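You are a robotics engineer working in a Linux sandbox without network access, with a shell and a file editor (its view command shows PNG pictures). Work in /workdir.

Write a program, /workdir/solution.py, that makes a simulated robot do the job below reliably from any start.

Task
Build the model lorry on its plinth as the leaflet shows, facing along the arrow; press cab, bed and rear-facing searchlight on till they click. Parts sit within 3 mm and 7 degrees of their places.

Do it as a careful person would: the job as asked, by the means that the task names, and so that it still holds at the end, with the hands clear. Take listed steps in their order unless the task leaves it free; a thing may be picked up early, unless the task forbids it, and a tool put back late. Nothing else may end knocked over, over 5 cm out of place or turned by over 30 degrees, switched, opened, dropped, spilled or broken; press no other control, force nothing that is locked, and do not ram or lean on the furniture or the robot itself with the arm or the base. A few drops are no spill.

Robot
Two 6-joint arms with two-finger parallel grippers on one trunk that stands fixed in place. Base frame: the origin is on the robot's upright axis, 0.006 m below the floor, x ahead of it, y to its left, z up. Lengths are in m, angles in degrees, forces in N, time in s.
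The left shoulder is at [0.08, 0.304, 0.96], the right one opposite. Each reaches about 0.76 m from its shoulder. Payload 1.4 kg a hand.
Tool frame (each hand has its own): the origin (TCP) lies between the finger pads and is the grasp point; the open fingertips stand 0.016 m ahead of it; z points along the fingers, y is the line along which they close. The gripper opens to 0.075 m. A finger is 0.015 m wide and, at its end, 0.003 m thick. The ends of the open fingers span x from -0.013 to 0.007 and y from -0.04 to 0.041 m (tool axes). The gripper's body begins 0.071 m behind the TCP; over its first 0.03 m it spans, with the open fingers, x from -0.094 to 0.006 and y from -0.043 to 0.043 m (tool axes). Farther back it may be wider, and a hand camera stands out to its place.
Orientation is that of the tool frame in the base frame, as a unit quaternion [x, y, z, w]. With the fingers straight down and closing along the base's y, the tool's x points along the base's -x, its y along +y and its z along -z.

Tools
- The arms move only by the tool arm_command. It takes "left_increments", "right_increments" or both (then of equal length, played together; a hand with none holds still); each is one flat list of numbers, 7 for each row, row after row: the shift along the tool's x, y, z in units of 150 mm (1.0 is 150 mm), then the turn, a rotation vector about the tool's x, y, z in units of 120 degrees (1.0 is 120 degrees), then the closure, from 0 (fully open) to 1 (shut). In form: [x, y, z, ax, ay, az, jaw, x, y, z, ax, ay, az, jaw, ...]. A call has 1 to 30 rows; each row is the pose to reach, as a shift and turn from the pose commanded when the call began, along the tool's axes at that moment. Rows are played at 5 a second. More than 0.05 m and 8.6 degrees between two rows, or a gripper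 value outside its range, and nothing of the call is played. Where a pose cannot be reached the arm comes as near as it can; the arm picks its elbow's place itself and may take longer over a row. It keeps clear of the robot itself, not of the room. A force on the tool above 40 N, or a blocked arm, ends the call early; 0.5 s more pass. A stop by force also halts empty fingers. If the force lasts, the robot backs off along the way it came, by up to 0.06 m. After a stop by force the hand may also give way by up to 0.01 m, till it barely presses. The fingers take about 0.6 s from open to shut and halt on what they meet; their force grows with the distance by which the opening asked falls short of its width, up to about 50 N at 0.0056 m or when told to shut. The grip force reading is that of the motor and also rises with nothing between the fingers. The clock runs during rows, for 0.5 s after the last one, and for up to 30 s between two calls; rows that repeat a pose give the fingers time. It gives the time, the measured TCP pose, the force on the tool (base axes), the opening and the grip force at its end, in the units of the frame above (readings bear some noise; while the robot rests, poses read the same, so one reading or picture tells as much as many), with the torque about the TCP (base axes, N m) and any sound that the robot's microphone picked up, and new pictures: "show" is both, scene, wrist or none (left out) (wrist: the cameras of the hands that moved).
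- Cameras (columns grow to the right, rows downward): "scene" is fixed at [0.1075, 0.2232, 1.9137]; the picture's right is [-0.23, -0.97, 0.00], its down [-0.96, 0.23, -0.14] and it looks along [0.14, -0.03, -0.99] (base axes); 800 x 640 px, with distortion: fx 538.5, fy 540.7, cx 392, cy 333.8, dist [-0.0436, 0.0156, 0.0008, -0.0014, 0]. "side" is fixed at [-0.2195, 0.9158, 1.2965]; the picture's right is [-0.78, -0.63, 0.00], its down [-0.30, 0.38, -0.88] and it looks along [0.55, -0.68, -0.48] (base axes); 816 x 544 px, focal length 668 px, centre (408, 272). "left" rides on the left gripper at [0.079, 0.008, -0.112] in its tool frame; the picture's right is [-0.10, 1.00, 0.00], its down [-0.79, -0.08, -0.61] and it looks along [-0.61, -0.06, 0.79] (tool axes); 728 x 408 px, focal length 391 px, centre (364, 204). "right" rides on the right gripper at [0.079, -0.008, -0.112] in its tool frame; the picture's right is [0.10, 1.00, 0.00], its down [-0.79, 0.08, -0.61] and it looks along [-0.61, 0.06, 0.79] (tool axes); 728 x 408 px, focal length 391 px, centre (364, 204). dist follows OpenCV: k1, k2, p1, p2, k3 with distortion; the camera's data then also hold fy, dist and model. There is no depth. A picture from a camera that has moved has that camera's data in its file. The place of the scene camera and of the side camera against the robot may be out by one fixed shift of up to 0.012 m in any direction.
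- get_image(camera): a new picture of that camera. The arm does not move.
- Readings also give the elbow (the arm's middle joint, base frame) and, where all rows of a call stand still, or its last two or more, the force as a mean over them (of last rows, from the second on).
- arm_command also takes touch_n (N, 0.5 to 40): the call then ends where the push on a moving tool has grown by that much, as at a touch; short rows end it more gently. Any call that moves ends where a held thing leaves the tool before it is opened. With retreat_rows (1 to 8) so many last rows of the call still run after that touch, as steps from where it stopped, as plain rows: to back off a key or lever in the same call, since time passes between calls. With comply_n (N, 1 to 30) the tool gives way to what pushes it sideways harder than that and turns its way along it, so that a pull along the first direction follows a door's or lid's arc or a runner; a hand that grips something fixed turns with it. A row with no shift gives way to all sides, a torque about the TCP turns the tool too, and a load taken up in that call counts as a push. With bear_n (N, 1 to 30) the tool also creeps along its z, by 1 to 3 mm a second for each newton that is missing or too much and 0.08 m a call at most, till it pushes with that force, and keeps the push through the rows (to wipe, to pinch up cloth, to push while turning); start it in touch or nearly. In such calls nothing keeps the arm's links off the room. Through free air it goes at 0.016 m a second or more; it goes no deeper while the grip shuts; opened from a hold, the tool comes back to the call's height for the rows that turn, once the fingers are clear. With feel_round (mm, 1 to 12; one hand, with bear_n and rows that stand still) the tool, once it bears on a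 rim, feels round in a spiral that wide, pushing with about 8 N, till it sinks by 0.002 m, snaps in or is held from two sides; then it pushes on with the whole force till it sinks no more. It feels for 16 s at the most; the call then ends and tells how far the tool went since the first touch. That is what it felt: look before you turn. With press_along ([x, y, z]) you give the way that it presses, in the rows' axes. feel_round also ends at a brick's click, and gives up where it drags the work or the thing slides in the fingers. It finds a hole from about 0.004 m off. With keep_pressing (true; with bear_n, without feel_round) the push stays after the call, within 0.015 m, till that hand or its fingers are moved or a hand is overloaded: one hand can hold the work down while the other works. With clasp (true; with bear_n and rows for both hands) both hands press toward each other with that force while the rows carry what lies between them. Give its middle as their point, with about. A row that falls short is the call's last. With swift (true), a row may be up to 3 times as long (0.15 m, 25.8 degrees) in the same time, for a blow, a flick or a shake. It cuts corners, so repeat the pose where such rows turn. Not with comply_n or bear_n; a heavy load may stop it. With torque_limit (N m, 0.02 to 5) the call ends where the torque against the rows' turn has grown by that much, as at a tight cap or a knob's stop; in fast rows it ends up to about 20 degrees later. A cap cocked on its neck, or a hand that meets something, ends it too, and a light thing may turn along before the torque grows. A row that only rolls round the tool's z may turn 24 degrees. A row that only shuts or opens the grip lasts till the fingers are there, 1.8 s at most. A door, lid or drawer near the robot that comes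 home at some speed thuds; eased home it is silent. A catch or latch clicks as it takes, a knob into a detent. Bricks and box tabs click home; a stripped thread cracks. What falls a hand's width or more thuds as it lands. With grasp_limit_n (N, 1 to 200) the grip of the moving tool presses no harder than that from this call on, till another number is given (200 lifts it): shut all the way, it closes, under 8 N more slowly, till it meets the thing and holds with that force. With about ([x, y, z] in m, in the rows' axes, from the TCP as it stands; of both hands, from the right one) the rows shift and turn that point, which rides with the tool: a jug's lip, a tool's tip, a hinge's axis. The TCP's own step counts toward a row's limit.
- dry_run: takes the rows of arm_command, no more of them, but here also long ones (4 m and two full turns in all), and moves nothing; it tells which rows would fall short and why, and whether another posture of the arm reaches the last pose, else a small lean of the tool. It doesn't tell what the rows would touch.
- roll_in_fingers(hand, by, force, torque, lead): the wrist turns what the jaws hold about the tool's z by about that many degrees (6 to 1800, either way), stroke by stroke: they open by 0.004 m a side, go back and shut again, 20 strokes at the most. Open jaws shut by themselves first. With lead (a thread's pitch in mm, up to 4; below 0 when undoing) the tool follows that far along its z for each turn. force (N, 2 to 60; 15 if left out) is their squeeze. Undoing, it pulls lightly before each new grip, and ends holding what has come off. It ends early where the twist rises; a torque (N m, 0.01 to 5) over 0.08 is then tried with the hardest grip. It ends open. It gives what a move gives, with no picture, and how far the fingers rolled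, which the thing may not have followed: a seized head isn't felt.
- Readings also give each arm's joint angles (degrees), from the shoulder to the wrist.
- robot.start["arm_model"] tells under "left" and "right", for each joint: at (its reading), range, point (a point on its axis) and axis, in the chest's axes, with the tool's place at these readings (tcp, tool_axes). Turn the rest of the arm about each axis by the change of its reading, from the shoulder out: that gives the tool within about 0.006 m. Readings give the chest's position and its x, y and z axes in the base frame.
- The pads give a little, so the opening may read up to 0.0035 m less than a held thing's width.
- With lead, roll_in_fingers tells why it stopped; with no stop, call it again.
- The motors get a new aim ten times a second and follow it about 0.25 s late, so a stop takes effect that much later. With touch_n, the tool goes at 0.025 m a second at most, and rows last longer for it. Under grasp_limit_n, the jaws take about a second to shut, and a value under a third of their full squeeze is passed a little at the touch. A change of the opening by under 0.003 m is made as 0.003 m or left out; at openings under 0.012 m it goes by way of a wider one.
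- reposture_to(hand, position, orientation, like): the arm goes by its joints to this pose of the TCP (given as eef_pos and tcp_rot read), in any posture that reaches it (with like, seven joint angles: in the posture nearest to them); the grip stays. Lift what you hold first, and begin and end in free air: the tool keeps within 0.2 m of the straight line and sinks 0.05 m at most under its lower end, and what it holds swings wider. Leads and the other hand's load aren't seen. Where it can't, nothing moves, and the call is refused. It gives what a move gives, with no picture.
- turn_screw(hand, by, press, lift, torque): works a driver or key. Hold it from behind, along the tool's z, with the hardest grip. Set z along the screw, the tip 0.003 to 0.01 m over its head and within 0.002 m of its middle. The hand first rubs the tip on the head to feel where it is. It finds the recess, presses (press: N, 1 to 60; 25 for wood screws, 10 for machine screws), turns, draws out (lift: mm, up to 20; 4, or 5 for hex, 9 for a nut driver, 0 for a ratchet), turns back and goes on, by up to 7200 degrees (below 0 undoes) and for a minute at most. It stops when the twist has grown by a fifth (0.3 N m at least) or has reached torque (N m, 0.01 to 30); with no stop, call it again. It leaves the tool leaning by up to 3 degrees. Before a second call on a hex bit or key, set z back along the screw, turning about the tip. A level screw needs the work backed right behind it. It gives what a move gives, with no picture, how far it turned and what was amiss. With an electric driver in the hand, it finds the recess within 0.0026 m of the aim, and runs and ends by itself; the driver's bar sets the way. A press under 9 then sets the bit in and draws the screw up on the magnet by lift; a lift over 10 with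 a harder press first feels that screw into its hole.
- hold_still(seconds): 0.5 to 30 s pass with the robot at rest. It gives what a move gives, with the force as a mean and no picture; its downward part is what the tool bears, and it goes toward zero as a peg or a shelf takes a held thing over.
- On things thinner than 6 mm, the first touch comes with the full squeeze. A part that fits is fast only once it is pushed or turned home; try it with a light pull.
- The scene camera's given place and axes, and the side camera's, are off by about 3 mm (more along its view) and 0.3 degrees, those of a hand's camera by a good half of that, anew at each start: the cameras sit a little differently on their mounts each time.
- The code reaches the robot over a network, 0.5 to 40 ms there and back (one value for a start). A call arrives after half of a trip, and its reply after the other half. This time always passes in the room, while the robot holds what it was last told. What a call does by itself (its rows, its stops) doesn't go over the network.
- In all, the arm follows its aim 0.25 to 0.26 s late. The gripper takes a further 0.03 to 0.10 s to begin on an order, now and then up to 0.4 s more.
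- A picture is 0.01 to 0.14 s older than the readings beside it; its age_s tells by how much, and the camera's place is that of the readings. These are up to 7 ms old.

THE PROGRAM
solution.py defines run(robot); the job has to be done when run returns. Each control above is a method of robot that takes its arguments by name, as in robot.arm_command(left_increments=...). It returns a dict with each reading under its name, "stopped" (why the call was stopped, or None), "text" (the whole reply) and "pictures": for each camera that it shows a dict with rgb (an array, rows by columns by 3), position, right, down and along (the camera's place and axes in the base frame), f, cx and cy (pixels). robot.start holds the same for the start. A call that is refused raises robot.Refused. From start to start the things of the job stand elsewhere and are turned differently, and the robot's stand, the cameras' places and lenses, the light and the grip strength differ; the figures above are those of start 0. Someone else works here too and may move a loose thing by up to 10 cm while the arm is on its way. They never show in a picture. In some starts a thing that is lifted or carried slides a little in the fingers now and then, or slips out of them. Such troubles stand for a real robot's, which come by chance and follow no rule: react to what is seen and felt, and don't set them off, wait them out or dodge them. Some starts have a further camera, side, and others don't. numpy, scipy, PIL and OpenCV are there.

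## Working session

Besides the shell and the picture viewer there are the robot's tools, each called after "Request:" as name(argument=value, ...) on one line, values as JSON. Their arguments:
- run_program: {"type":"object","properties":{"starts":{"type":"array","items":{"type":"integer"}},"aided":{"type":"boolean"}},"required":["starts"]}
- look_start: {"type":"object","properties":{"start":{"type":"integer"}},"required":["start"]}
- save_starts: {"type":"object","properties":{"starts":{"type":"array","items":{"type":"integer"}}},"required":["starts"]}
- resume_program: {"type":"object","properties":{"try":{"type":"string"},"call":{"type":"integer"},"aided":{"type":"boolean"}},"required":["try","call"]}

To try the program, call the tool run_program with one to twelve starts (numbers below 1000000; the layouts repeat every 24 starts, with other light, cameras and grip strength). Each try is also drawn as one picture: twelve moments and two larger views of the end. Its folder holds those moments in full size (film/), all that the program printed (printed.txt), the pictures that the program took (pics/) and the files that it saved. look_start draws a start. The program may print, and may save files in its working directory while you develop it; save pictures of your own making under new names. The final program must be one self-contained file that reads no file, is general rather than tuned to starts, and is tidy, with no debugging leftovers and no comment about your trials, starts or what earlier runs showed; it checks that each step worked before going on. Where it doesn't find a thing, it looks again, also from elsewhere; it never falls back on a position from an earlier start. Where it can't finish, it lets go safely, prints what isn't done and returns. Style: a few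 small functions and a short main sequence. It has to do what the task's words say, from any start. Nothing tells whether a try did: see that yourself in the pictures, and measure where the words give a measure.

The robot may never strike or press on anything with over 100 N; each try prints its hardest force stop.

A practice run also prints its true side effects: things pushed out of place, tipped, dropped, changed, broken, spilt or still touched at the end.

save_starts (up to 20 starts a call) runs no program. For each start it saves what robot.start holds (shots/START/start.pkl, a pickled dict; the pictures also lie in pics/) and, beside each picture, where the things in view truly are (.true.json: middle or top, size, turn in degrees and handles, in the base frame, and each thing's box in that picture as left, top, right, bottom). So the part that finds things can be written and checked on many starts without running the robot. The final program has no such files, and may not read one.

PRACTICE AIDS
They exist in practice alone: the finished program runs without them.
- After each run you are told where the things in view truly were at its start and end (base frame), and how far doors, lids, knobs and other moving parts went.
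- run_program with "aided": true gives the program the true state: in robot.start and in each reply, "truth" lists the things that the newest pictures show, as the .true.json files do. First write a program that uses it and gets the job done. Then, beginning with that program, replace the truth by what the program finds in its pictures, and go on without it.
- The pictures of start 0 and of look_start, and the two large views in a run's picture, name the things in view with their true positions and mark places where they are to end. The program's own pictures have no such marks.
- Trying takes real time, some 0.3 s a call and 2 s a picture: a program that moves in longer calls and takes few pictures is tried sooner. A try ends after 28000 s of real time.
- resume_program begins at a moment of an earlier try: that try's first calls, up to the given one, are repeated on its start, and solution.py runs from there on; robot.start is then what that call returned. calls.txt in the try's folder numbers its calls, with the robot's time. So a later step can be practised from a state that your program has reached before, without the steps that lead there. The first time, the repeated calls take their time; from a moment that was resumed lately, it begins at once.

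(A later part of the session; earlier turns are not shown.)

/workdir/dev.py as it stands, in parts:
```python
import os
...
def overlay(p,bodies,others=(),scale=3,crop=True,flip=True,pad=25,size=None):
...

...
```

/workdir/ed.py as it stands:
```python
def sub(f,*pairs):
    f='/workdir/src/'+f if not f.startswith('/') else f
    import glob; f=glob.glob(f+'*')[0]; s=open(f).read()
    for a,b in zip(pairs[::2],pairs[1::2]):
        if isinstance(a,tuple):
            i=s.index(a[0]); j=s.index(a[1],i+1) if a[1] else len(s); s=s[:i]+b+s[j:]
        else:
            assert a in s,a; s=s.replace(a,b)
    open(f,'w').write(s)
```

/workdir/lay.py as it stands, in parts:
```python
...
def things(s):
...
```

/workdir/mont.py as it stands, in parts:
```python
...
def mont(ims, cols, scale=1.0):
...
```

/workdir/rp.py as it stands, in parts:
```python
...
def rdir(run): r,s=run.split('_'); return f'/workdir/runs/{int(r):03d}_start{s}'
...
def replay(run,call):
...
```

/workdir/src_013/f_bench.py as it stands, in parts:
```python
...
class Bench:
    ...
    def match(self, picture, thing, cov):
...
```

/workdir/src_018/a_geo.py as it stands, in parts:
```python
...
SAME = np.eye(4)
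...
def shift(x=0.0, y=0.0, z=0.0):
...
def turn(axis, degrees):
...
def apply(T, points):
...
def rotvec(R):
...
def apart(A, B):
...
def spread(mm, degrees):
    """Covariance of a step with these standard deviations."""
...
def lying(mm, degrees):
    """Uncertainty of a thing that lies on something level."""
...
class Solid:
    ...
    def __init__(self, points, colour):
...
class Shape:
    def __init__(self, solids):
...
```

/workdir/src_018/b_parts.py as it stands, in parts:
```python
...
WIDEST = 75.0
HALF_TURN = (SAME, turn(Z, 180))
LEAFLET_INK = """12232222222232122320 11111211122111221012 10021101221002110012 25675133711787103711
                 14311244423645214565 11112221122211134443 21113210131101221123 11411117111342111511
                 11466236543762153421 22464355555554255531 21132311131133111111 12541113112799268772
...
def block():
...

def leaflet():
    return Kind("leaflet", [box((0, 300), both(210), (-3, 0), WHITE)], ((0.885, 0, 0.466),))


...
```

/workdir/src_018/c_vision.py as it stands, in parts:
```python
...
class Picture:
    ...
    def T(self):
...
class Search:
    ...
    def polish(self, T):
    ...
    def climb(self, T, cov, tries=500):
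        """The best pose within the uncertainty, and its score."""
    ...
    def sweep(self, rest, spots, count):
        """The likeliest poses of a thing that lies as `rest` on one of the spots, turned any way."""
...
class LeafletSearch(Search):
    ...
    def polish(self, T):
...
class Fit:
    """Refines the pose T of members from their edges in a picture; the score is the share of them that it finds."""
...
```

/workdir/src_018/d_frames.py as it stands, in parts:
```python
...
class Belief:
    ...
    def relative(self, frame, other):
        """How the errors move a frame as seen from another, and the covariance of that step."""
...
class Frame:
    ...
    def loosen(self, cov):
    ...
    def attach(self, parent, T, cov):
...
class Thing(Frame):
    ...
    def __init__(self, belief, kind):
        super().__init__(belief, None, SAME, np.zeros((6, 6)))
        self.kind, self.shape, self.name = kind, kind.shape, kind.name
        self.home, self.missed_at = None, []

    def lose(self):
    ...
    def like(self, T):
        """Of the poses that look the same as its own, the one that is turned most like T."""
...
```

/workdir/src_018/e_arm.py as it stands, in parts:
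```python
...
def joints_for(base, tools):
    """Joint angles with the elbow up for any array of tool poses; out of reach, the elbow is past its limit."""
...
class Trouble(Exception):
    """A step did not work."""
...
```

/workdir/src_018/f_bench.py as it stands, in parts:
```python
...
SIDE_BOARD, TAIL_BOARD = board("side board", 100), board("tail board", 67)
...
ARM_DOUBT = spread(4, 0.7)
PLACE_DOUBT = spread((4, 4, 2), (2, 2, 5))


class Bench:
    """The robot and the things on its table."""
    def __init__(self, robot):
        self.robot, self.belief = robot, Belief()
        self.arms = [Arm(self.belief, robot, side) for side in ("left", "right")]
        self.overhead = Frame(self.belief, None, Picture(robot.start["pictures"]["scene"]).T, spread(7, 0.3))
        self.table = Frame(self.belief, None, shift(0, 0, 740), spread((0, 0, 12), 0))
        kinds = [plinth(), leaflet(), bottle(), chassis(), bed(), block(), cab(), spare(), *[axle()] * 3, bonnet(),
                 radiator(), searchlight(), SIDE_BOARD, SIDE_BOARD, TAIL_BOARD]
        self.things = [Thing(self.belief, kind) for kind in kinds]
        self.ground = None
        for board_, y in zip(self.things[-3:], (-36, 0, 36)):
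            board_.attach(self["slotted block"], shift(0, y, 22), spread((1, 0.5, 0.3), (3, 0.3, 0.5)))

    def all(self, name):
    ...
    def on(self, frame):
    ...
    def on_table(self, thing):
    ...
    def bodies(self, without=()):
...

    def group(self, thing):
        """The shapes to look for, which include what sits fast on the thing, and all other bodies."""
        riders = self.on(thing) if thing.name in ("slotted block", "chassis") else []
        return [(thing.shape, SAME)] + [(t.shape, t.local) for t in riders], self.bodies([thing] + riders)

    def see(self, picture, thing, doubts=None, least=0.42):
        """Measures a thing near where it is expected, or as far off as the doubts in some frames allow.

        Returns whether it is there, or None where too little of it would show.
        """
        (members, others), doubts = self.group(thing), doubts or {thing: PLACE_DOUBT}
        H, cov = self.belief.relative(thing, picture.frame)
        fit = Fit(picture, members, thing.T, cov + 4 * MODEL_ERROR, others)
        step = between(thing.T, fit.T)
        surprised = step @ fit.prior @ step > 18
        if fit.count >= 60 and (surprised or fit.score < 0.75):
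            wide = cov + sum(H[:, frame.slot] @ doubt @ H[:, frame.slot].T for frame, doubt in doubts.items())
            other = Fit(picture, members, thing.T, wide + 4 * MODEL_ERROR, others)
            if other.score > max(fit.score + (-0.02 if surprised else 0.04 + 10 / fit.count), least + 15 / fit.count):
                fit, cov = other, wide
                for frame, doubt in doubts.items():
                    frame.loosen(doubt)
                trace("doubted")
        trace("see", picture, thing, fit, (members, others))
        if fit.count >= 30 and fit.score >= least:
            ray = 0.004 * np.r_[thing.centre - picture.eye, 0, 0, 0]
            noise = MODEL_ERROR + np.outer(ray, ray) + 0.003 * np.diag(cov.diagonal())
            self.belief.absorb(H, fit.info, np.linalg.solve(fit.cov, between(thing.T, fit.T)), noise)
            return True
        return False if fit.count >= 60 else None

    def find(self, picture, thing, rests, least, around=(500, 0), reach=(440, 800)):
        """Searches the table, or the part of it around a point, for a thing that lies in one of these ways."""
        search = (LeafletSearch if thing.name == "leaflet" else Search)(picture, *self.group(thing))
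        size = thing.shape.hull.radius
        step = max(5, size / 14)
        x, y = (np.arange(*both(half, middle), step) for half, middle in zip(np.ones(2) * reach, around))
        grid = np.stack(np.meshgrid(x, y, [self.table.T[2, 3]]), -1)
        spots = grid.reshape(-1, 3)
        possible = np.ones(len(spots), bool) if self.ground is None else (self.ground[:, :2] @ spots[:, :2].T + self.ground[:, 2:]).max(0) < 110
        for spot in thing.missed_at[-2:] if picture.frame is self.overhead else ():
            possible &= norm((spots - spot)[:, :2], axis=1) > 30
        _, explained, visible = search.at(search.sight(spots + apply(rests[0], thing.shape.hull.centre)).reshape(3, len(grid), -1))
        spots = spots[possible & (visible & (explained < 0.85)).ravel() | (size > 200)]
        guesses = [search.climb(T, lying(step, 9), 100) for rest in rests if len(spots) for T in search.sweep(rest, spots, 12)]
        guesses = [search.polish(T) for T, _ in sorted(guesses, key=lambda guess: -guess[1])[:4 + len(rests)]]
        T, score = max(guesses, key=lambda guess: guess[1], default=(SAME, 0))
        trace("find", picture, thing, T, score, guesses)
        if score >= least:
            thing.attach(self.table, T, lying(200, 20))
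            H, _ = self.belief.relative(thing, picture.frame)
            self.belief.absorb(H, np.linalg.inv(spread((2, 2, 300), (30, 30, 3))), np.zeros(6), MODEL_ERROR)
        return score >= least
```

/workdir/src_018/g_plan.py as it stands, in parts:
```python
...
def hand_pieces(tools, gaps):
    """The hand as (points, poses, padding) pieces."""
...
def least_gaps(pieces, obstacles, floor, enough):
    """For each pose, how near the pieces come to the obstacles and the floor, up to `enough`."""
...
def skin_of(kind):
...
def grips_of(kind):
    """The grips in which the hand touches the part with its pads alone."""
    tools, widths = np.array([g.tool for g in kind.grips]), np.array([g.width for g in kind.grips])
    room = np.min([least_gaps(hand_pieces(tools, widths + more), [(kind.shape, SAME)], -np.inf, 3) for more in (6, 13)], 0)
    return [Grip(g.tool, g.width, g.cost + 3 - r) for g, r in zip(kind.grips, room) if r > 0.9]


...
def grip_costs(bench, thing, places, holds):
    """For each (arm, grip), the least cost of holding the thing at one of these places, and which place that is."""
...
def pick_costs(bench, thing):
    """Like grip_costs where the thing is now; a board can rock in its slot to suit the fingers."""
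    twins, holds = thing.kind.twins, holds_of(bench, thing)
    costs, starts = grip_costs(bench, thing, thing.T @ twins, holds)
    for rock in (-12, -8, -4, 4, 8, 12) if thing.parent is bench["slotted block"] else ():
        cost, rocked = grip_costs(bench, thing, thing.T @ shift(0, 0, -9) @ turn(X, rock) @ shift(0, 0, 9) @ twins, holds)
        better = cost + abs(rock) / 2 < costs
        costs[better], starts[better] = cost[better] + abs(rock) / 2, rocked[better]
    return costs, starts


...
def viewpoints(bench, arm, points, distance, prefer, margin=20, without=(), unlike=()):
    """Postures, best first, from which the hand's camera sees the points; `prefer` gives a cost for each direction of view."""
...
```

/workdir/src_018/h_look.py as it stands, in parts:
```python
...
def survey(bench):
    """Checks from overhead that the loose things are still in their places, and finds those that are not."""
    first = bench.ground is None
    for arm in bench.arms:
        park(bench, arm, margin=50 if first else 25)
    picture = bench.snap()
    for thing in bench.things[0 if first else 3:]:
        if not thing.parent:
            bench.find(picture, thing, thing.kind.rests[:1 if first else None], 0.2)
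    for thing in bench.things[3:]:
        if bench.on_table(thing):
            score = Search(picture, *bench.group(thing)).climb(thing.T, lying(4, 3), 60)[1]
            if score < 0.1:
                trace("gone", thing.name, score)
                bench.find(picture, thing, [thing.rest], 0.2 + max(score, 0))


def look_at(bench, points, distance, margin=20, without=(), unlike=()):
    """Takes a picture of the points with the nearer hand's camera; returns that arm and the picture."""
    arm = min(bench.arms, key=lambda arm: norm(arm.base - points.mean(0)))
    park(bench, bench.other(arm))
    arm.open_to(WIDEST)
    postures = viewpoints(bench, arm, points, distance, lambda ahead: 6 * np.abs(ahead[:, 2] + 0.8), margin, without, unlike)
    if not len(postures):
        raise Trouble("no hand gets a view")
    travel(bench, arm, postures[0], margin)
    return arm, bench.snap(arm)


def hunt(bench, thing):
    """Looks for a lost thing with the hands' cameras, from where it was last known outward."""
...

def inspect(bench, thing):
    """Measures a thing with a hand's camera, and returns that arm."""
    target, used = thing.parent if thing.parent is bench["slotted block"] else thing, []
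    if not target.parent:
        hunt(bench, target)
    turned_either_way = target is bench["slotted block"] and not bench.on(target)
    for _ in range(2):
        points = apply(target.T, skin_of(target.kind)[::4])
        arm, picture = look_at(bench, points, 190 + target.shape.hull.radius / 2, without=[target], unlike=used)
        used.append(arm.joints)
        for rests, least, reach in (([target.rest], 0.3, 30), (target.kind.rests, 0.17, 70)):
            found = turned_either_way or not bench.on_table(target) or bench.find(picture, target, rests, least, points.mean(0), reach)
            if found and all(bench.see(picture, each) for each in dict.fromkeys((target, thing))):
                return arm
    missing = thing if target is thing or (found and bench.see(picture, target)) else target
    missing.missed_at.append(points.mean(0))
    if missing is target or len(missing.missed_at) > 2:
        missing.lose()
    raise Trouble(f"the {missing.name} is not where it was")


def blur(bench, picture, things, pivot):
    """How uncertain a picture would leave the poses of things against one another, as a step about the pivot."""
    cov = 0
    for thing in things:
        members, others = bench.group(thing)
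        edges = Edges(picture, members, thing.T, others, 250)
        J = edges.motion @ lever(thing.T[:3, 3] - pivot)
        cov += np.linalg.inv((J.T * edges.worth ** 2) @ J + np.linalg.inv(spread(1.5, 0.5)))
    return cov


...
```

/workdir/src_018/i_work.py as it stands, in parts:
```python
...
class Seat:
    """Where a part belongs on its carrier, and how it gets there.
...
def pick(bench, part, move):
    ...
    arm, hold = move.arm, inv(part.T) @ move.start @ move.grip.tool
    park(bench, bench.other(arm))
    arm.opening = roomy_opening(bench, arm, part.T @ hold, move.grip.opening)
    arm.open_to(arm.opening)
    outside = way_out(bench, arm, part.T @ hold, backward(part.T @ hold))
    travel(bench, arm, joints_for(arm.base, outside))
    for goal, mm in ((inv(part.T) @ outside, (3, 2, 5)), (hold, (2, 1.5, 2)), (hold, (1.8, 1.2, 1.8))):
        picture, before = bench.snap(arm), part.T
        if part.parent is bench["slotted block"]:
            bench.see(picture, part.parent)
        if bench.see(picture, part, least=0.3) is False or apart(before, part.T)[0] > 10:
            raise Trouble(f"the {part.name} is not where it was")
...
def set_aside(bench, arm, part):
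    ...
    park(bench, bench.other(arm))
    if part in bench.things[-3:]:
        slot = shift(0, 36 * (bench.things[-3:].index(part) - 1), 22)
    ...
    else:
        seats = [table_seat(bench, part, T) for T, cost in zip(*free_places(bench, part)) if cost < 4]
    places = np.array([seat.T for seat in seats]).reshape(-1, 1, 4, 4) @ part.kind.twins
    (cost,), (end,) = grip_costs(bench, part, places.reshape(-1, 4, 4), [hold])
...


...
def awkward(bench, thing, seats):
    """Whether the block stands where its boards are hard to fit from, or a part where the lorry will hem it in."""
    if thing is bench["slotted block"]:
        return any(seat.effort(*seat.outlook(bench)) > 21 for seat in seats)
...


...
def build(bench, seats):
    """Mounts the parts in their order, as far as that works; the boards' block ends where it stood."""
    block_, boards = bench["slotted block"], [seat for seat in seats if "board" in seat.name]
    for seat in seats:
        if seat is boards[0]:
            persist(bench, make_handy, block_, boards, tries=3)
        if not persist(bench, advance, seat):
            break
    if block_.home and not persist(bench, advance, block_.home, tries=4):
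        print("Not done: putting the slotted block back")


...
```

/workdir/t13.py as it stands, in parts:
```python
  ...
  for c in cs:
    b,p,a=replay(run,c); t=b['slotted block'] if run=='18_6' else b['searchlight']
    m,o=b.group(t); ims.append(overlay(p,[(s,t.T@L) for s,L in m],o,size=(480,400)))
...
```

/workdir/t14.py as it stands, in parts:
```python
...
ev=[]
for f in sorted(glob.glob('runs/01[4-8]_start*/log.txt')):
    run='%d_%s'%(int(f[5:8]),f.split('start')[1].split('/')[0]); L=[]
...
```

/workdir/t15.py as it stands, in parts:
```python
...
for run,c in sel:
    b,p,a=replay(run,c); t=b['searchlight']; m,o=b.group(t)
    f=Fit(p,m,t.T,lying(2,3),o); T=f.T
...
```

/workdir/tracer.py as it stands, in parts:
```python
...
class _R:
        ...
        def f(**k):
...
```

```bash
cd /workdir && cat > t16.py <<'E'
from rp import *
import re
ROCK=spread((5,1.5,.3),(8,.3,1))
old=Bench.group
def alone(self,thing):
    return [(thing.shape,SAME)],self.bodies([thing])
ims=[]
for run in sys.argv[1:]:
    cs=[]
    for l in open(rdir(run)+'/log.txt'):
        m=re.match(r' *(\d+) +\d+ +see (\w) slotted block (\S+) (\d+)',l)
        if m and int(m[1]) not in [c for c,_ in cs]: cs.append((int(m[1]),m[3]))
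    for c,s in cs[:14:2]:
        b,p,a=replay(run,c); t=b['slotted block']; G=[]; dev.trace=lambda k,*a:G.append(a[2]) if k=='see' else 0
        Bench.group=old
        if c==cs[0][0]: b.find(p,t,[t.rest],.17,t.centre,30)
        Bench.group=alone
        b.see(p,t,least=.3)
        for x in b.on(t): b.see(p,x,{x:ROCK},.3)
        b.see(p,t,least=.3)
        print(run,c,s,'|',*['%.2f/%d'%(f.score,f.count) for f in G],[round(np.degrees(rotvec(x.local)[0])) for x in b.on(t)])
        ims.append(overlay(p,[(x.shape,x.T) for x in [t]+b.on(t)],b.bodies([t]+b.on(t)),size=(400,330)))
cv2.imwrite('v/a.png',mont(ims[:8],4))
E
python3 t16.py 18_6 18_10 18_0 15_4
```

```text
18_6 550 0.60 | 0.52/649 0.63/274 0.90/199 0.94/139 0.56/647 [0, 0, 0]
18_6 553 0.86 | 0.94/93 0.99/191 1.00/165 1.00/143 0.90/94 [-1, -1, -2]
18_6 569 0.60 | 0.56/449 0.64/274 0.78/273 0.90/97 0.66/545 [0, 0, 0]
18_6 574 0.86 | 0.80/287 0.96/127 0.97/115 0.98/67 0.71/286 [0, 0, 0]
18_6 584 0.59 | 0.40/323 0.88/149 0.00/0 0.00/0 0.44/321 [6, 0, 0]
18_6 588 0.35 | 0.25/214 0.74/150 0.00/0 0.00/0 0.26/210 [-1, 0, 0]
18_6 595 0.67 | 0.67/214 0.84/152 0.00/0 0.00/0 0.68/212 [0, 0, 0]
18_10 535 0.66 | 0.62/625 0.60/275 0.78/264 0.94/102 0.64/553 [0, 0, 0]
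18_10 539 0.72 | 0.80/205 0.93/201 0.75/309 1.00/166 0.84/204 [-2, 0, -1]
18_10 560 0.67 | 0.62/637 0.67/274 0.79/275 0.94/115 0.64/634 [0, 0, 0]
18_10 565 0.78 | 0.96/89 0.86/203 1.00/168 0.81/145 0.90/90 [-1, -1, -2]
18_10 584 0.66 | 0.60/625 0.68/270 0.77/270 0.93/120 0.64/626 [0, 0, 0]
18_10 590 0.79 | 0.79/293 0.82/196 0.00/0 0.00/0 0.80/293 [-1, 0, 0]
18_10 598 0.60 | 0.52/320 0.68/158 0.00/0 0.00/0 0.54/318 [1, 0, 0]
18_0 502 0.63 | 0.58/572 0.78/175 0.64/236 0.73/118 0.59/580 [0, 0, 0]
18_0 514 0.74 | 0.73/372 0.68/215 0.90/132 0.99/100 0.72/391 [0, 0, 0]
18_0 519 0.57 | 0.46/429 0.67/274 0.69/191 0.96/148 0.50/573 [0, -1, 0]
18_0 562 0.46 | 0.52/609 0.71/209 0.90/134 0.54/654 [12, 0]
18_0 569 0.49 | 0.45/629 0.59/291 0.96/155 0.46/635 [11, 0]
18_0 618 0.58 | 0.60/597 0.49/184 0.63/573 [0]
18_0 623 0.53 | 0.56/684 0.47/203 0.57/671 [0]
15_4 615 0.70 | 0.67/696 0.66/254 0.89/191 0.93/121 0.67/778 [1, 0, 0]
15_4 624 0.70 | 0.71/699 0.89/186 0.67/293 0.79/218 0.67/665 [0, 0, -1]
15_4 630 0.69 | 0.71/648 0.89/177 0.66/361 0.88/154 0.72/648 [0, 0, 0]
15_4 679 0.67 | 0.61/608 0.66/274 0.95/141 0.67/545 [0, 0]
15_4 684 0.67 | 0.66/510 0.63/333 0.98/157 0.64/511 [0, 0]
15_4 728 0.65 | 0.65/749 0.64/223 0.70/621 [0]
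15_4 733 0.66 | 0.69/607 0.57/252 0.66/610 [0]
```

View /workdir/v/a.png

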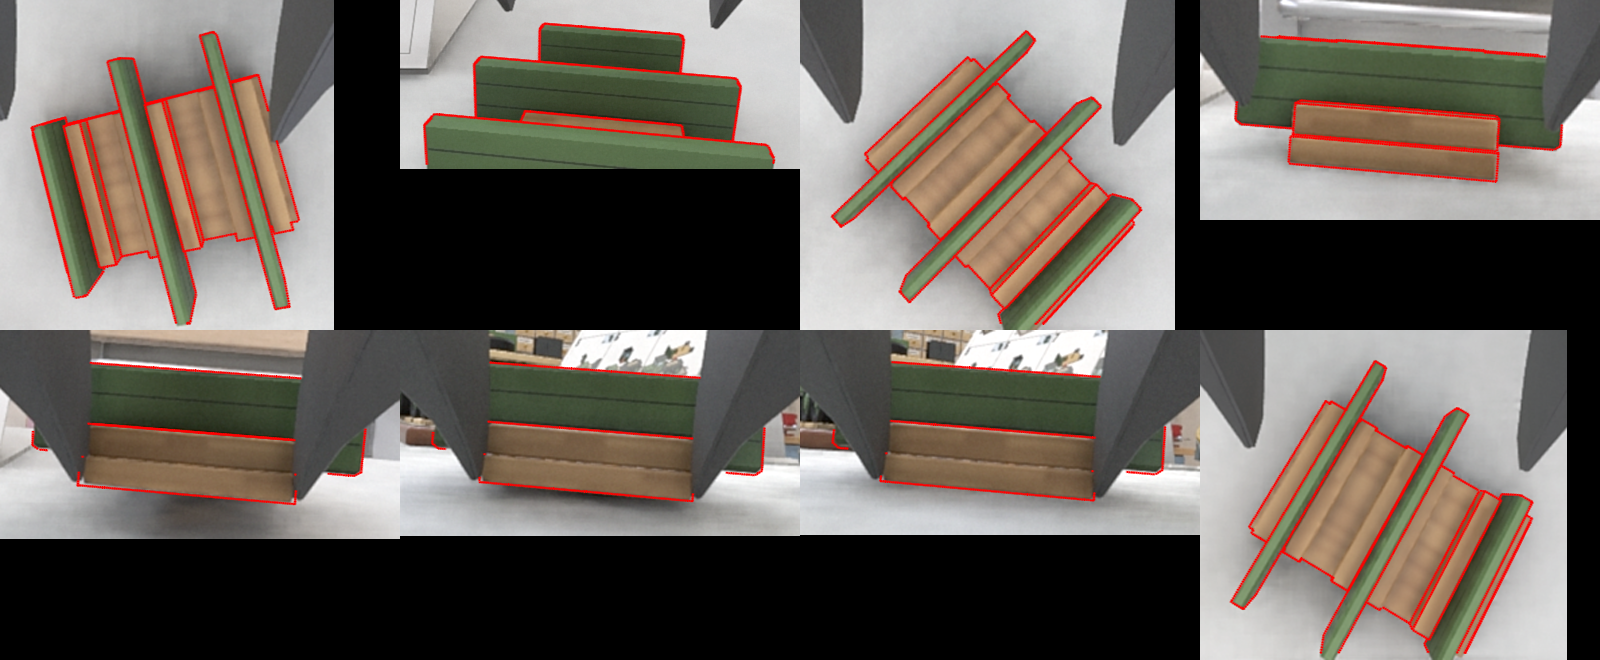

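```bash
cd /workdir && cat > t16.py <<'E'
from rp import *
ROCK=spread((5,1.5,.3),(8,.3,1))
old=Bench.group
def alone(self,thing):
    return [(thing.shape,SAME)],self.bodies([thing])
ims=[]
for mode in (old,alone):
  for run,c in (('18_6',606),('18_6',608),('18_6',618),('18_6',634),('18_0',562),('18_0',618),('18_10',620),('18_10',690)):
        b,p,a=replay(run,c); t=b['slotted block']; G=[]; dev.trace=lambda k,*a:G.append(a[2]) if k=='see' else 0
        Bench.group=old
        b.find(p,t,[t.rest],.17,t.centre,30)
        Bench.group=mode
        b.see(p,t,least=.2)
        for x in b.on(t): x.loosen(ROCK/4); b.see(p,x,{x:ROCK},.3)
        Bench.group=old
        b.see(p,t,least=.3)
        print(run,c,'|',*['%.2f/%d'%(f.score,f.count) for f in G],[(round(np.degrees(rotvec(x.local)[0])),x.local[:2,3].round(1)) for x in b.on(t)],t.T[:2,3])
        ims.append(overlay(p,[(x.shape,x.T) for x in [t]+b.on(t)],b.bodies([t]+b.on(t)),size=(400,330)))
cv2.imwrite('v/a.png',mont(ims[:4]+ims[8:12],4))
E
python3 t16.py
```

```text
18_6 606 | 0.27/986 0.66/264 0.86/186 0.95/125 0.53/902 [(-6, array([ -1.6, -35.6])), (-7, array([-0.5, -0.1])), (-7, array([ 1.8, 37. ]))] [ 451.25 -263.53]
18_6 608 | 0.31/1022 0.51/165 0.74/251 0.98/124 0.64/764 [(2, array([  0.8, -34.8])), (-11, array([0.3, 1.5])), (-11, array([-0.1, 37.7]))] [ 449.71 -261.61]
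18_6 618 | 0.28/1049 0.55/252 0.85/191 0.73/124 0.43/880 [(-8, array([  0.5, -36.9])), (-10, array([ 0.5, -1.8])), (-9, array([ 1.1, 34.5]))] [ 450.69 -258.64]
18_6 634 | 0.31/1004 0.55/217 0.46/192 0.66/128 0.54/934 [(-11, array([  1. , -35.3])), (5, array([0.3, 1.6])), (-10, array([-0. , 37.4]))] [ 449.48 -262.3 ]
18_0 562 | 0.47/899 0.78/180 0.90/136 0.64/879 [(12, array([-0.4, -1.7])), (0, array([-1.3, 36. ]))] [565.17 -97.06]
18_0 618 | 0.54/768 0.48/183 0.55/762 [(-1, array([-0.2, 36. ]))] [564.79 -97.39]
18_10 620 | 0.69/390 0.64/55 0.63/57 0.81/35 0.71/388 [(0, array([  0. , -36.1])), (-2, array([0.4, 0.4])), (0, array([ 0.7, 36.1]))] [363.54 -40.43]
18_10 690 | 0.67/904 0.85/187 0.77/130 0.71/901 [(-1, array([ -0.5, -35.9])), (-1, array([ 0.3, 35.7]))] [363.59 -40.36]
18_6 606 | 0.52/496 0.75/246 0.84/187 0.97/124 0.72/985 [(-10, array([  0.6, -34.7])), (-10, array([0.4, 1.1])), (-10, array([ 1. , 37.5]))] [ 450.37 -262.8 ]
18_6 608 | 0.46/609 0.50/163 0.75/240 0.98/124 0.63/766 [(2, array([  0.8, -34.9])), (-11, array([0.3, 1.4])), (-11, array([-0.2, 37.6]))] [ 449.77 -261.61]
18_6 618 | 0.56/530 0.73/249 0.84/190 0.96/125 0.69/976 [(-10, array([  0.8, -34.5])), (-11, array([0.5, 1.2])), (-11, array([ 0.7, 37.2]))] [ 449.44 -261.38]
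18_6 634 | 0.47/641 0.56/215 0.46/191 0.66/128 0.55/940 [(-11, array([  1. , -35.3])), (5, array([0.3, 1.6])), (-10, array([ 0. , 37.4]))] [ 449.44 -262.28]
18_0 562 | 0.55/611 0.66/234 0.92/135 0.63/888 [(12, array([-0.4, -1.7])), (0, array([-1.3, 36. ]))] [565.17 -97.17]
18_0 618 | 0.58/585 0.54/192 0.57/776 [(-1, array([ 0. , 35.8]))] [564.82 -97.17]
18_10 620 | 0.74/241 0.63/55 0.66/56 0.80/35 0.72/384 [(0, array([  0.5, -36.1])), (-2, array([0.7, 0.5])), (0, array([ 0.8, 36.1]))] [363.18 -40.54]
18_10 690 | 0.69/618 0.90/187 0.77/130 0.71/902 [(-1, array([ -0.4, -35.9])), (0, array([ 0.2, 35.7]))] [363.57 -40.37]
```

View /workdir/v/a.png

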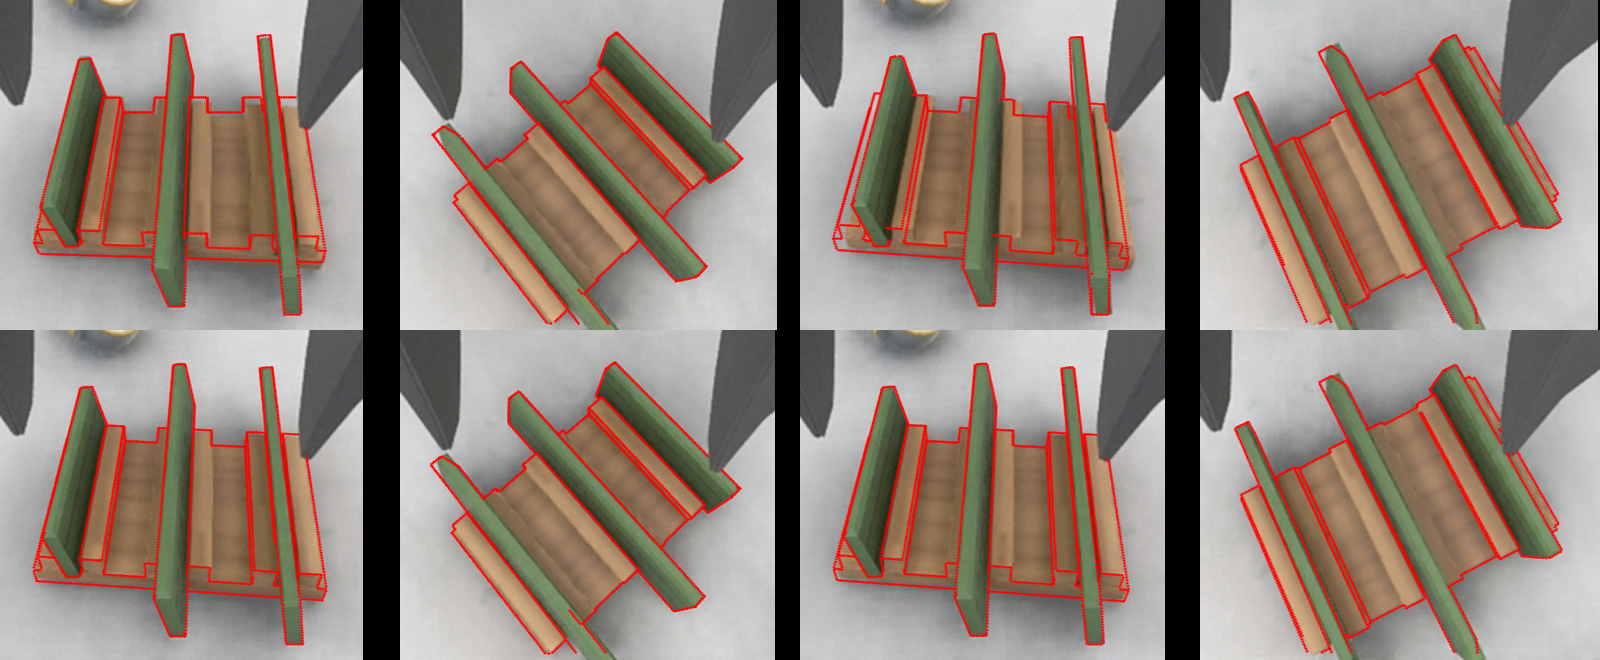

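```bash
cd /workdir && cat > /tmp/e.py <<'E'
from ed import sub
sub('b_','HALF_TURN = (SAME, turn(Z, 180))\n','HALF_TURN = (SAME, turn(Z, 180))\nSLOTS = [shift(0, y, 22) for y in (-36, 0, 36)]\n',
'''def leaflet():''','''def rocked(degrees):
    """How a board moves as it leans in its slot."""
    return shift(0, 0, -8) @ turn(X, degrees) @ shift(0, 0, 8)


def leaflet():''')
sub('d_','super().__init__(belief, None, SAME, np.zeros((6, 6)))','super().__init__(belief, None, kind.rests[0], np.zeros((6, 6)))')
sub('f_','''        for board_, y in zip(self.things[-3:], (-36, 0, 36)):
            board_.attach(self["slotted block"], shift(0, y, 22), spread((1, 0.5, 0.3), (3, 0.3, 0.5)))
''','''        self.block, self.slots = self["slotted block"], dict(zip(self.things[-3:], SLOTS))
        for board_, slot in self.slots.items():
            board_.attach(self.block, self.block.T @ slot, SLOT_PLAY)
''',
'PLACE_DOUBT = spread((4, 4, 2), (2, 2, 5))\n','PLACE_DOUBT = spread((4, 4, 2), (2, 2, 5))\nSLOT_PLAY = spread((2, 0.4, 0.3), (2, 0.3, 0.7))\n',
('    def group(self, thing):','        return [(thing.shape, SAME)]'),'''    def group(self, thing, with_boards=True):
        """The shapes to look for, which include what rides on the chassis or in the block, and all other bodies."""
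        riders = self.on(thing) if thing.name == "chassis" or (with_boards and thing is self.block) else []
''',
'self.group(thing), doubts or','self.group(thing, False), doubts or',
'''        if score >= least:
            thing.attach(self.table, T''','''        if thing is self.block and not self.on(thing) and apart(T, thing.T)[1] > 90:
            T = T @ turn(Z, 180)
        if score >= least:
            thing.attach(self.table, T''')
sub('g_','''    room = np.min([least_gaps(hand_pieces(tools, widths + more), [(kind.shape, SAME)], -np.inf, 3)''',
'''    bodies = [(kind.shape, SAME)] + [(SIDE_BOARD.shape, slot) for slot in SLOTS if kind.name == "slotted block"]
    room = np.min([least_gaps(hand_pieces(tools, widths + more), bodies, -np.inf, 3)''',
('    for rock in (-12','    return costs, starts'),'''    for rock in np.arange(-12, 13, 4) - np.degrees(rotvec(thing.local)[0]) if thing.parent is bench.block else ():
        cost, start = grip_costs(bench, thing, thing.T @ rocked(rock) @ twins, holds)
        better = cost + abs(rock) / 2 < costs
        costs[better], starts[better] = cost[better] + abs(rock) / 2, start[better]
''')
sub('h_','''        if not thing.parent:
            bench.find(picture, thing, thing.kind.rests[:1 if first else None], 0.2)
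''','''        if not thing.parent and not bench.find(picture, thing, [thing.rest], 0.2) and not first:
            bench.find(picture, thing, thing.kind.rests, 0.2)
''',
'def look_at(bench, points, distance, margin=20, without=(), unlike=()):','def look_at(bench, points, distance, margin=20, without=()):',
'''    postures = viewpoints(bench, arm, points, distance, lambda ahead: 6''','''    unlike = [joints_for(arm.base, T) for T in arm.mishaps]
    postures = viewpoints(bench, arm, points, distance, lambda ahead: 6''',
('def inspect(','def blur('),'''def recognise(bench, picture, thing):
    """Whether a thing shows at its place or, pushed or fallen over, near it."""
    if not bench.on_table(thing):
        return bench.see(picture, thing)
    before, centre = thing.T, thing.centre
    for rests, least, reach in (([thing.rest], 0.3, 30), (thing.kind.rests, 0.17, 70)):
        if bench.find(picture, thing, rests, least, centre, reach):
            unmoved = max(apart(before, thing.like(before))) < 13
            if bench.see(picture, thing, least=0.3 if unmoved else 0.42):
                return True
    return False


def see_boards(bench, picture):
    """Measures the boards in the block, which stand upright or lean to one side; returns those that show."""
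    for board_ in bench.on(bench.block):
        board_.attach(bench.block, bench.block.T @ bench.slots[board_], SLOT_PLAY)
        (members, others), cov = bench.group(board_), bench.belief.relative(board_, picture.frame)[1]
        lean = max((0, -11, 11), key=lambda lean: Fit(picture, members, board_.T @ rocked(lean), cov, others).score)
        board_.local = board_.local @ rocked(lean)
    return [board_ for board_ in bench.on(bench.block) if bench.see(picture, board_)]


def inspect(bench, thing):
    """Measures a thing with a hand's camera, and returns that arm."""
    target = bench.block if thing.parent is bench.block else thing
    if not target.parent:
        hunt(bench, target)
    for _ in range(2):
        points = apply(target.T, skin_of(target.kind)[::4])
        arm, picture = look_at(bench, points, 190 + target.shape.hull.radius / 2, without=[target])
        shown = [target] if recognise(bench, picture, target) else []
        shown += see_boards(bench, picture) if bench.block in shown else []
        if thing in shown:
            return arm
        arm.mishaps.append(arm.T)
    missing = thing if shown else target
    missing.missed_at.append(points.mean(0))
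    if missing is target or len(missing.missed_at) > 1:
        missing.lose()
    raise Trouble(f"the {missing.name} is not where it was")


''')
sub('i_','''        if part.parent is bench["slotted block"]:
            bench.see(picture, part.parent)
        if bench.see(picture, part, least=0.3) is False''','''        if part.parent is bench.block:
            bench.see(picture, bench.block)
            part.loosen(SLOT_PLAY / 4)
        if bench.see(picture, part, least=0.3) is False''',
('    if part in bench.things[-3:]:','    else:\n        seats = [table'),'''    if part in bench.slots:
        seats = [Seat(part.name, bench.block, bench.slots[part], 9.3, 30, -14, (3, 0.7), part=part)]
''','thing is bench["slotted block"]','thing is bench.block',
'block_, boards = bench["slotted block"], [seat','boards = [seat','block_.home','bench.block.home','make_handy, block_,','make_handy, bench.block,')
E
PYTHONPATH=. python3 /tmp/e.py; grep -n '"slotted block"' src/*.py | cut -c1-120
cat > t16.py <<'E'
from rp import *
for run,c in (('18_6',606),('18_6',608),('18_6',618),('18_6',634),('18_6',644),('18_0',502),('18_0',562),('18_0',618),('18_10',690),('15_4',615),('15_4',728)):
        b,p,a=replay(run,c); t=b.block; G=[]; dev.trace=lambda k,*a:G.append(a[2]) if k=='see' else 0
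        r=recognise(b,p,t); s=see_boards(b,p)
        print(run,c,r,len(s),'|',*['%.2f/%d'%(f.score,f.count) for f in G],[(round(np.degrees(rotvec(x.local)[0])),x.local[:2,3].round(1)) for x in b.on(t)],t.T[:2,3])
for c in (657,660,664,667,672,675,686,689,695,698):
    b,p,a=replay('18_0',c); print(c,recognise(b,p,b['searchlight']),end=' ')
print(len(grips_of(b.block.kind)))
E
python3 t16.py; grep -h -B1 "!! dry" runs/018_start*/log.txt | cut -c1-260
```

```text
src/b_parts.py:149:    return Kind("slotted block", [box(both(30), both(50), (0, 8), OAK)] + ribs, grips=grips)
src/f_bench.py:22:        self.block, self.slots = self["slotted block"], dict(zip(self.things[-3:], SLOTS))
src/g_plan.py:71:    bodies = [(kind.shape, SAME)] + [(SIDE_BOARD.shape, slot) for slot in SLOTS if kind.name == "slotte
18_6 606 True 3 | 0.51/796 0.85/199 0.81/253 0.95/125 [(-11, array([  1. , -34.2])), (-12, array([0.5, 1.6])), (-11, array([ 0.7, 37.6]))] [ 449.46 -262.46]
18_6 608 True 3 | 0.46/609 0.62/236 0.81/213 0.98/124 [(-12, array([  0.6, -34.4])), (-12, array([0.2, 1.6])), (-12, array([-0.1, 37.7]))] [ 449.74 -261.66]
18_6 618 True 3 | 0.50/421 0.59/175 0.80/255 0.55/129 [(11, array([ 11. , -38.2])), (11, array([-0.5, -1.3])), (6, array([ 1.1, 35. ]))] [ 449.99 -261.68]
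18_6 634 True 3 | 0.47/638 0.77/143 0.62/267 0.65/128 [(-10, array([  0.7, -35.3])), (-11, array([-0. ,  1.3])), (-11, array([-0. , 37.6]))] [ 449.38 -262.21]
18_6 644 True 3 | 0.54/757 0.82/202 0.79/256 0.94/125 [(-11, array([  0.9, -34.3])), (-12, array([0.5, 1.6])), (-12, array([ 0.6, 37.7]))] [ 449.5  -261.39]
18_0 502 True 3 | 0.58/572 0.79/171 0.67/232 0.73/117 [(0, array([ -1.2, -35.4])), (-4, array([-0.7,  0.7])), (-5, array([-0.6, 36.8]))] [566.11 -98.25]
18_0 562 True 2 | 0.55/611 0.79/178 0.90/135 [(12, array([-0.6, -1.7])), (0, array([-1.2, 36. ]))] [565.14 -97.06]
18_0 618 True 1 | 0.58/585 0.54/145 [(-7, array([-0.2, 35. ]))] [564.83 -97.29]
18_10 690 True 2 | 0.69/618 0.91/187 0.78/126 [(-1, array([ -0.2, -35.8])), (-2, array([ 0.1, 36.3]))] [363.94 -40.5 ]
15_4 615 True 3 | 0.67/696 0.84/192 0.90/187 0.93/122 [(3, array([ -0.3, -36.5])), (0, array([-0.6, -0.2])), (1, array([-0.9, 36. ]))] [ 540.44 -344.25]
15_4 728 True 1 | 0.67/626 0.75/143 [(-1, array([ 0.2, 36.2]))] [ 541.41 -342.79]
657 True 660 False 664 False 667 False 672 False 675 False 686 False 689 False 695 False 698 False 76
 543  950   see r spare wheel 0.99 302 [-3.2  1.   0.7  0.2  0.2 -0.2]
 543  950   !! dry right hand would fall short: row 9, 10, 11, 12 (row 9: the arm would meet the robot's body; short by 0.005 m and 0.0 degrees; another posture of the arm reaches the last pose)
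--
 173  345 PLAN chassis 5.3 [('l', 50, 8)]
 174  346   !! dry left hand would fall short: row 18, 19, 20, 21, 22, 23, 24, 25, 26, 27, 28, 29, 30 (row 18: the arm would meet the robot's body; short by 0.004 m and 6.0 degrees; another posture of the arm reaches th
--
 179  356 PLAN chassis 5.3 [('l', 50, 8)]
 180  358   !! dry left hand would fall short: row 18, 19, 20, 21, 22, 23, 24, 25, 26, 27, 28, 29, 30 (row 18: the arm would meet the robot's body; short by 0.002 m and 4.0 degrees; another posture of the arm reaches th
```

```bash
cd /workdir && cat > /tmp/e.py <<'E'
from ed import sub
sub('f_','''        if thing is self.block and not self.on(thing) and apart(T, thing.T)[1] > 90:
            T = T @ turn(Z, 180)
''','''        if thing is self.block and self.ground is not None and apart(T, thing.T)[1] > 90:
            unturned, rival = search.polish(T @ turn(Z, 180))
            T = unturned if rival > score - 0.07 else T
''')
E
PYTHONPATH=. python3 /tmp/e.py; cat > t16.py <<'E'
from rp import *
for run,c in (('18_6',618),('18_6',550),('18_0',502),('15_4',615),('18_10',535)):
        b,p,a=replay(run,c); t=b.block; G=[]; dev.trace=lambda k,*a:G.append(a[2]) if k=='see' else print('  find',[round(g[1],2) for g in a[4]]) if k=='find' else 0
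        r=recognise(b,p,t); s=see_boards(b,p)
        print(run,c,r,len(s),'|',*['%.2f/%d'%(f.score,f.count) for f in G],[(round(np.degrees(rotvec(x.local)[0])),x.local[:2,3].round(1)) for x in b.on(t)],t.T[:2,3])
for c in (657,660,680,682):
    b,p,a=replay('18_0',c); t=b['searchlight']; T=t.T; print(c,recognise(b,p,t),apart(T,t.T),G[-1].score)
E
python3 t16.py
```

```text
  find [np.float64(0.27), np.float64(0.28), np.float64(0.11), np.float64(0.09), np.float64(0.09)]
  find [np.float64(0.27), np.float64(0.25), np.float64(0.1), np.float64(0.09), np.float64(0.09)]
18_6 618 True 3 | 0.52/436 0.80/202 0.80/255 0.96/126 [(-10, array([  0.9, -34.2])), (-12, array([0.5, 1.5])), (-11, array([ 0.7, 37.7]))] [ 449.66 -261.71]
  find [np.float64(0.47), np.float64(0.35), np.float64(0.12), np.float64(0.13), np.float64(0.12)]
18_6 550 True 3 | 0.52/649 0.66/274 0.77/264 0.95/133 [(-4, array([ -0.1, -35.6])), (1, array([-0.2,  0.8])), (0, array([-0.5, 37.2]))] [ 641.51 -166.59]
  find [np.float64(0.43), np.float64(0.36), np.float64(0.07), np.float64(0.08), np.float64(0.08)]
18_0 502 True 3 | 0.58/572 0.79/171 0.67/232 0.73/117 [(0, array([ -1.2, -35.4])), (-4, array([-0.7,  0.7])), (-5, array([-0.6, 36.8]))] [566.11 -98.25]
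  find [np.float64(0.43), np.float64(0.48), np.float64(0.1), np.float64(0.1), np.float64(0.1)]
15_4 615 True 3 | 0.67/696 0.84/192 0.90/187 0.93/122 [(3, array([ -0.3, -36.5])), (0, array([-0.6, -0.2])), (1, array([-0.9, 36. ]))] [ 540.44 -344.25]
  find [np.float64(0.46), np.float64(0.4), np.float64(0.1), np.float64(0.11), np.float64(0.11)]
18_10 535 True 3 | 0.62/625 0.61/275 0.92/189 0.93/104 [(3, array([  0.2, -36.1])), (0, array([-0.2,  0.2])), (0, array([ 0.1, 36.2]))] [ 593.46 -118.7 ]
  find [np.float64(0.25), np.float64(0.15), np.float64(0.12), np.float64(0.06), np.float64(0.09)]
  find [np.float64(0.23), np.float64(0.2), np.float64(0.17), np.float64(0.25), np.float64(0.2), np.float64(0.19), np.float64(0.18), np.float64(0.21), np.float64(0.1), np.float64(0.19), np.float64(0.18), np.float64(0.13)]
657 True (np.float64(2.595721457849623), np.float64(1.468033547268193)) 0.3403646243746989
  find [np.float64(0.25), np.float64(0.19), np.float64(0.11), np.float64(0.07), np.float64(0.05)]
  find [np.float64(0.19), np.float64(0.21), np.float64(0.21), np.float64(0.21), np.float64(0.2), np.float64(0.17), np.float64(0.2), np.float64(0.22), np.float64(0.17), np.float64(0.17), np.float64(0.17), np.float64(0.16)]
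660 False (np.float64(60.497453209931194), np.float64(172.2136642450745)) 0.16387639224593473
  find [np.float64(0.23), np.float64(0.25), np.float64(0.1), np.float64(0.04), np.float64(0.07)]
  find [np.float64(0.24), np.float64(0.19), np.float64(0.19), np.float64(0.18), np.float64(0.19), np.float64(0.17), np.float64(0.21), np.float64(0.18), np.float64(0.15), np.float64(0.17), np.float64(0.17), np.float64(0.23)]
680 False (np.float64(12.188344939453323), np.float64(136.31641187141463)) 0.1376438599168032
  find [np.float64(0.25), np.float64(0.25), np.float64(0.11), np.float64(0.1), np.float64(0.05)]
  find [np.float64(0.23), np.float64(0.2), np.float64(0.21), np.float64(0.22), np.float64(0.11), np.float64(0.17), np.float64(0.22), np.float64(0.19), np.float64(0.11), np.float64(0.17), np.float64(0.16), np.float64(0.16)]
682 False (np.float64(11.990998170059013), np.float64(135.6399200239796)) 0.11525052381578925
```

```bash
cd /workdir && cat > /tmp/e.py <<'E'
from ed import sub
sub('f_','rival > score - 0.07','rival > score - 0.04',
('        guesses = [search.climb(','        T, score = max(guesses'),'''        guesses = []
        for rest in rests if len(spots) else ():
            rough = [search.climb(T, lying(step, 9), 100) for T in search.sweep(rest, spots, 12)]
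            guesses += [search.polish(T) for T, _ in sorted(rough, key=lambda guess: -guess[1])[:5 if rest is thing.rest else 2]]
''')
sub('d_','self.home, self.missed_at = None, []','self.home, self.missed_at, self.astray = None, [], False',
'self.local, self.parent = self.T, None','self.local, self.parent, self.astray = self.T, None, True')
sub('h_','(thing.kind.rests, 0.17, 70)):','(thing.kind.rests, 0.17, 70))[thing.astray:]:')
E
PYTHONPATH=. python3 /tmp/e.py; sed -i "s/for run,c in ((.*/for run,c in (('18_6',618),):/; s/\[round(g\[1\],2) for g in a\[4\]\]/np.sort([g[1] for g in a[4]])[::-1][:4]/" t16.py; time python3 t16.py;  python3 t11.py
```

```text
  find [0.28 0.27 0.11 0.09]
  find [0.27 0.25 0.1  0.09]
18_6 618 True 3 | 0.52/436 0.80/202 0.80/255 0.96/126 [(-10, array([  0.9, -34.2])), (-12, array([0.5, 1.5])), (-11, array([ 0.7, 37.7]))] [ 449.66 -261.71]
  find [0.25 0.15 0.12 0.09]
  find [0.25 0.25 0.23 0.21]
657 True (np.float64(2.595721457849623), np.float64(1.468033547268193)) 0.3403646243746989
  find [0.25 0.19 0.11 0.07]
  find [0.25 0.25 0.21 0.21]
660 True (np.float64(0.9216994683980863), np.float64(0.7320768479049016)) 0.3860514656087054
  find [0.25 0.23 0.1  0.07]
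  find [0.25 0.24 0.23 0.21]
680 True (np.float64(2.3233503145036565), np.float64(2.5222693514866443)) 0.369105596590012
  find [0.25 0.25 0.11 0.1 ]
  find [0.25 0.25 0.23 0.22]
682 True (np.float64(0.8056040562623492), np.float64(0.9510431236083688)) 0.3990101631982932
True 0.4 [376. 227. 761.] [ 0.76  0.01 -0.64] True 0.6 1.9
True 0.49 [378. 227. 761.] [ 0.76 -0.01 -0.65] True 0.73 2.6
True 0.41 [377. 228. 761.] [ 0.76  0.   -0.65] True 0.64 2.3
0:0.45/11 1:0.50/18 2:0.47/6 3:0.42/8 4:0.21/9 5:0.43/4 6:0.43/6 7:0.40/9 8:0.32/6 9:0.48/5 10:0.42/9 11:0.48/11 12:0.44/12 13:0.45/1 14:0.47/3 15:0.43/11 16:0.45/11 17:0.23/11 18:0.51/6 19:0.47/16 20:0.48/7 21:0.46/9 22:0.38/9 23:0.49/16
real	0m16.115s
user	0m15.547s
sys	0m0.148s
```

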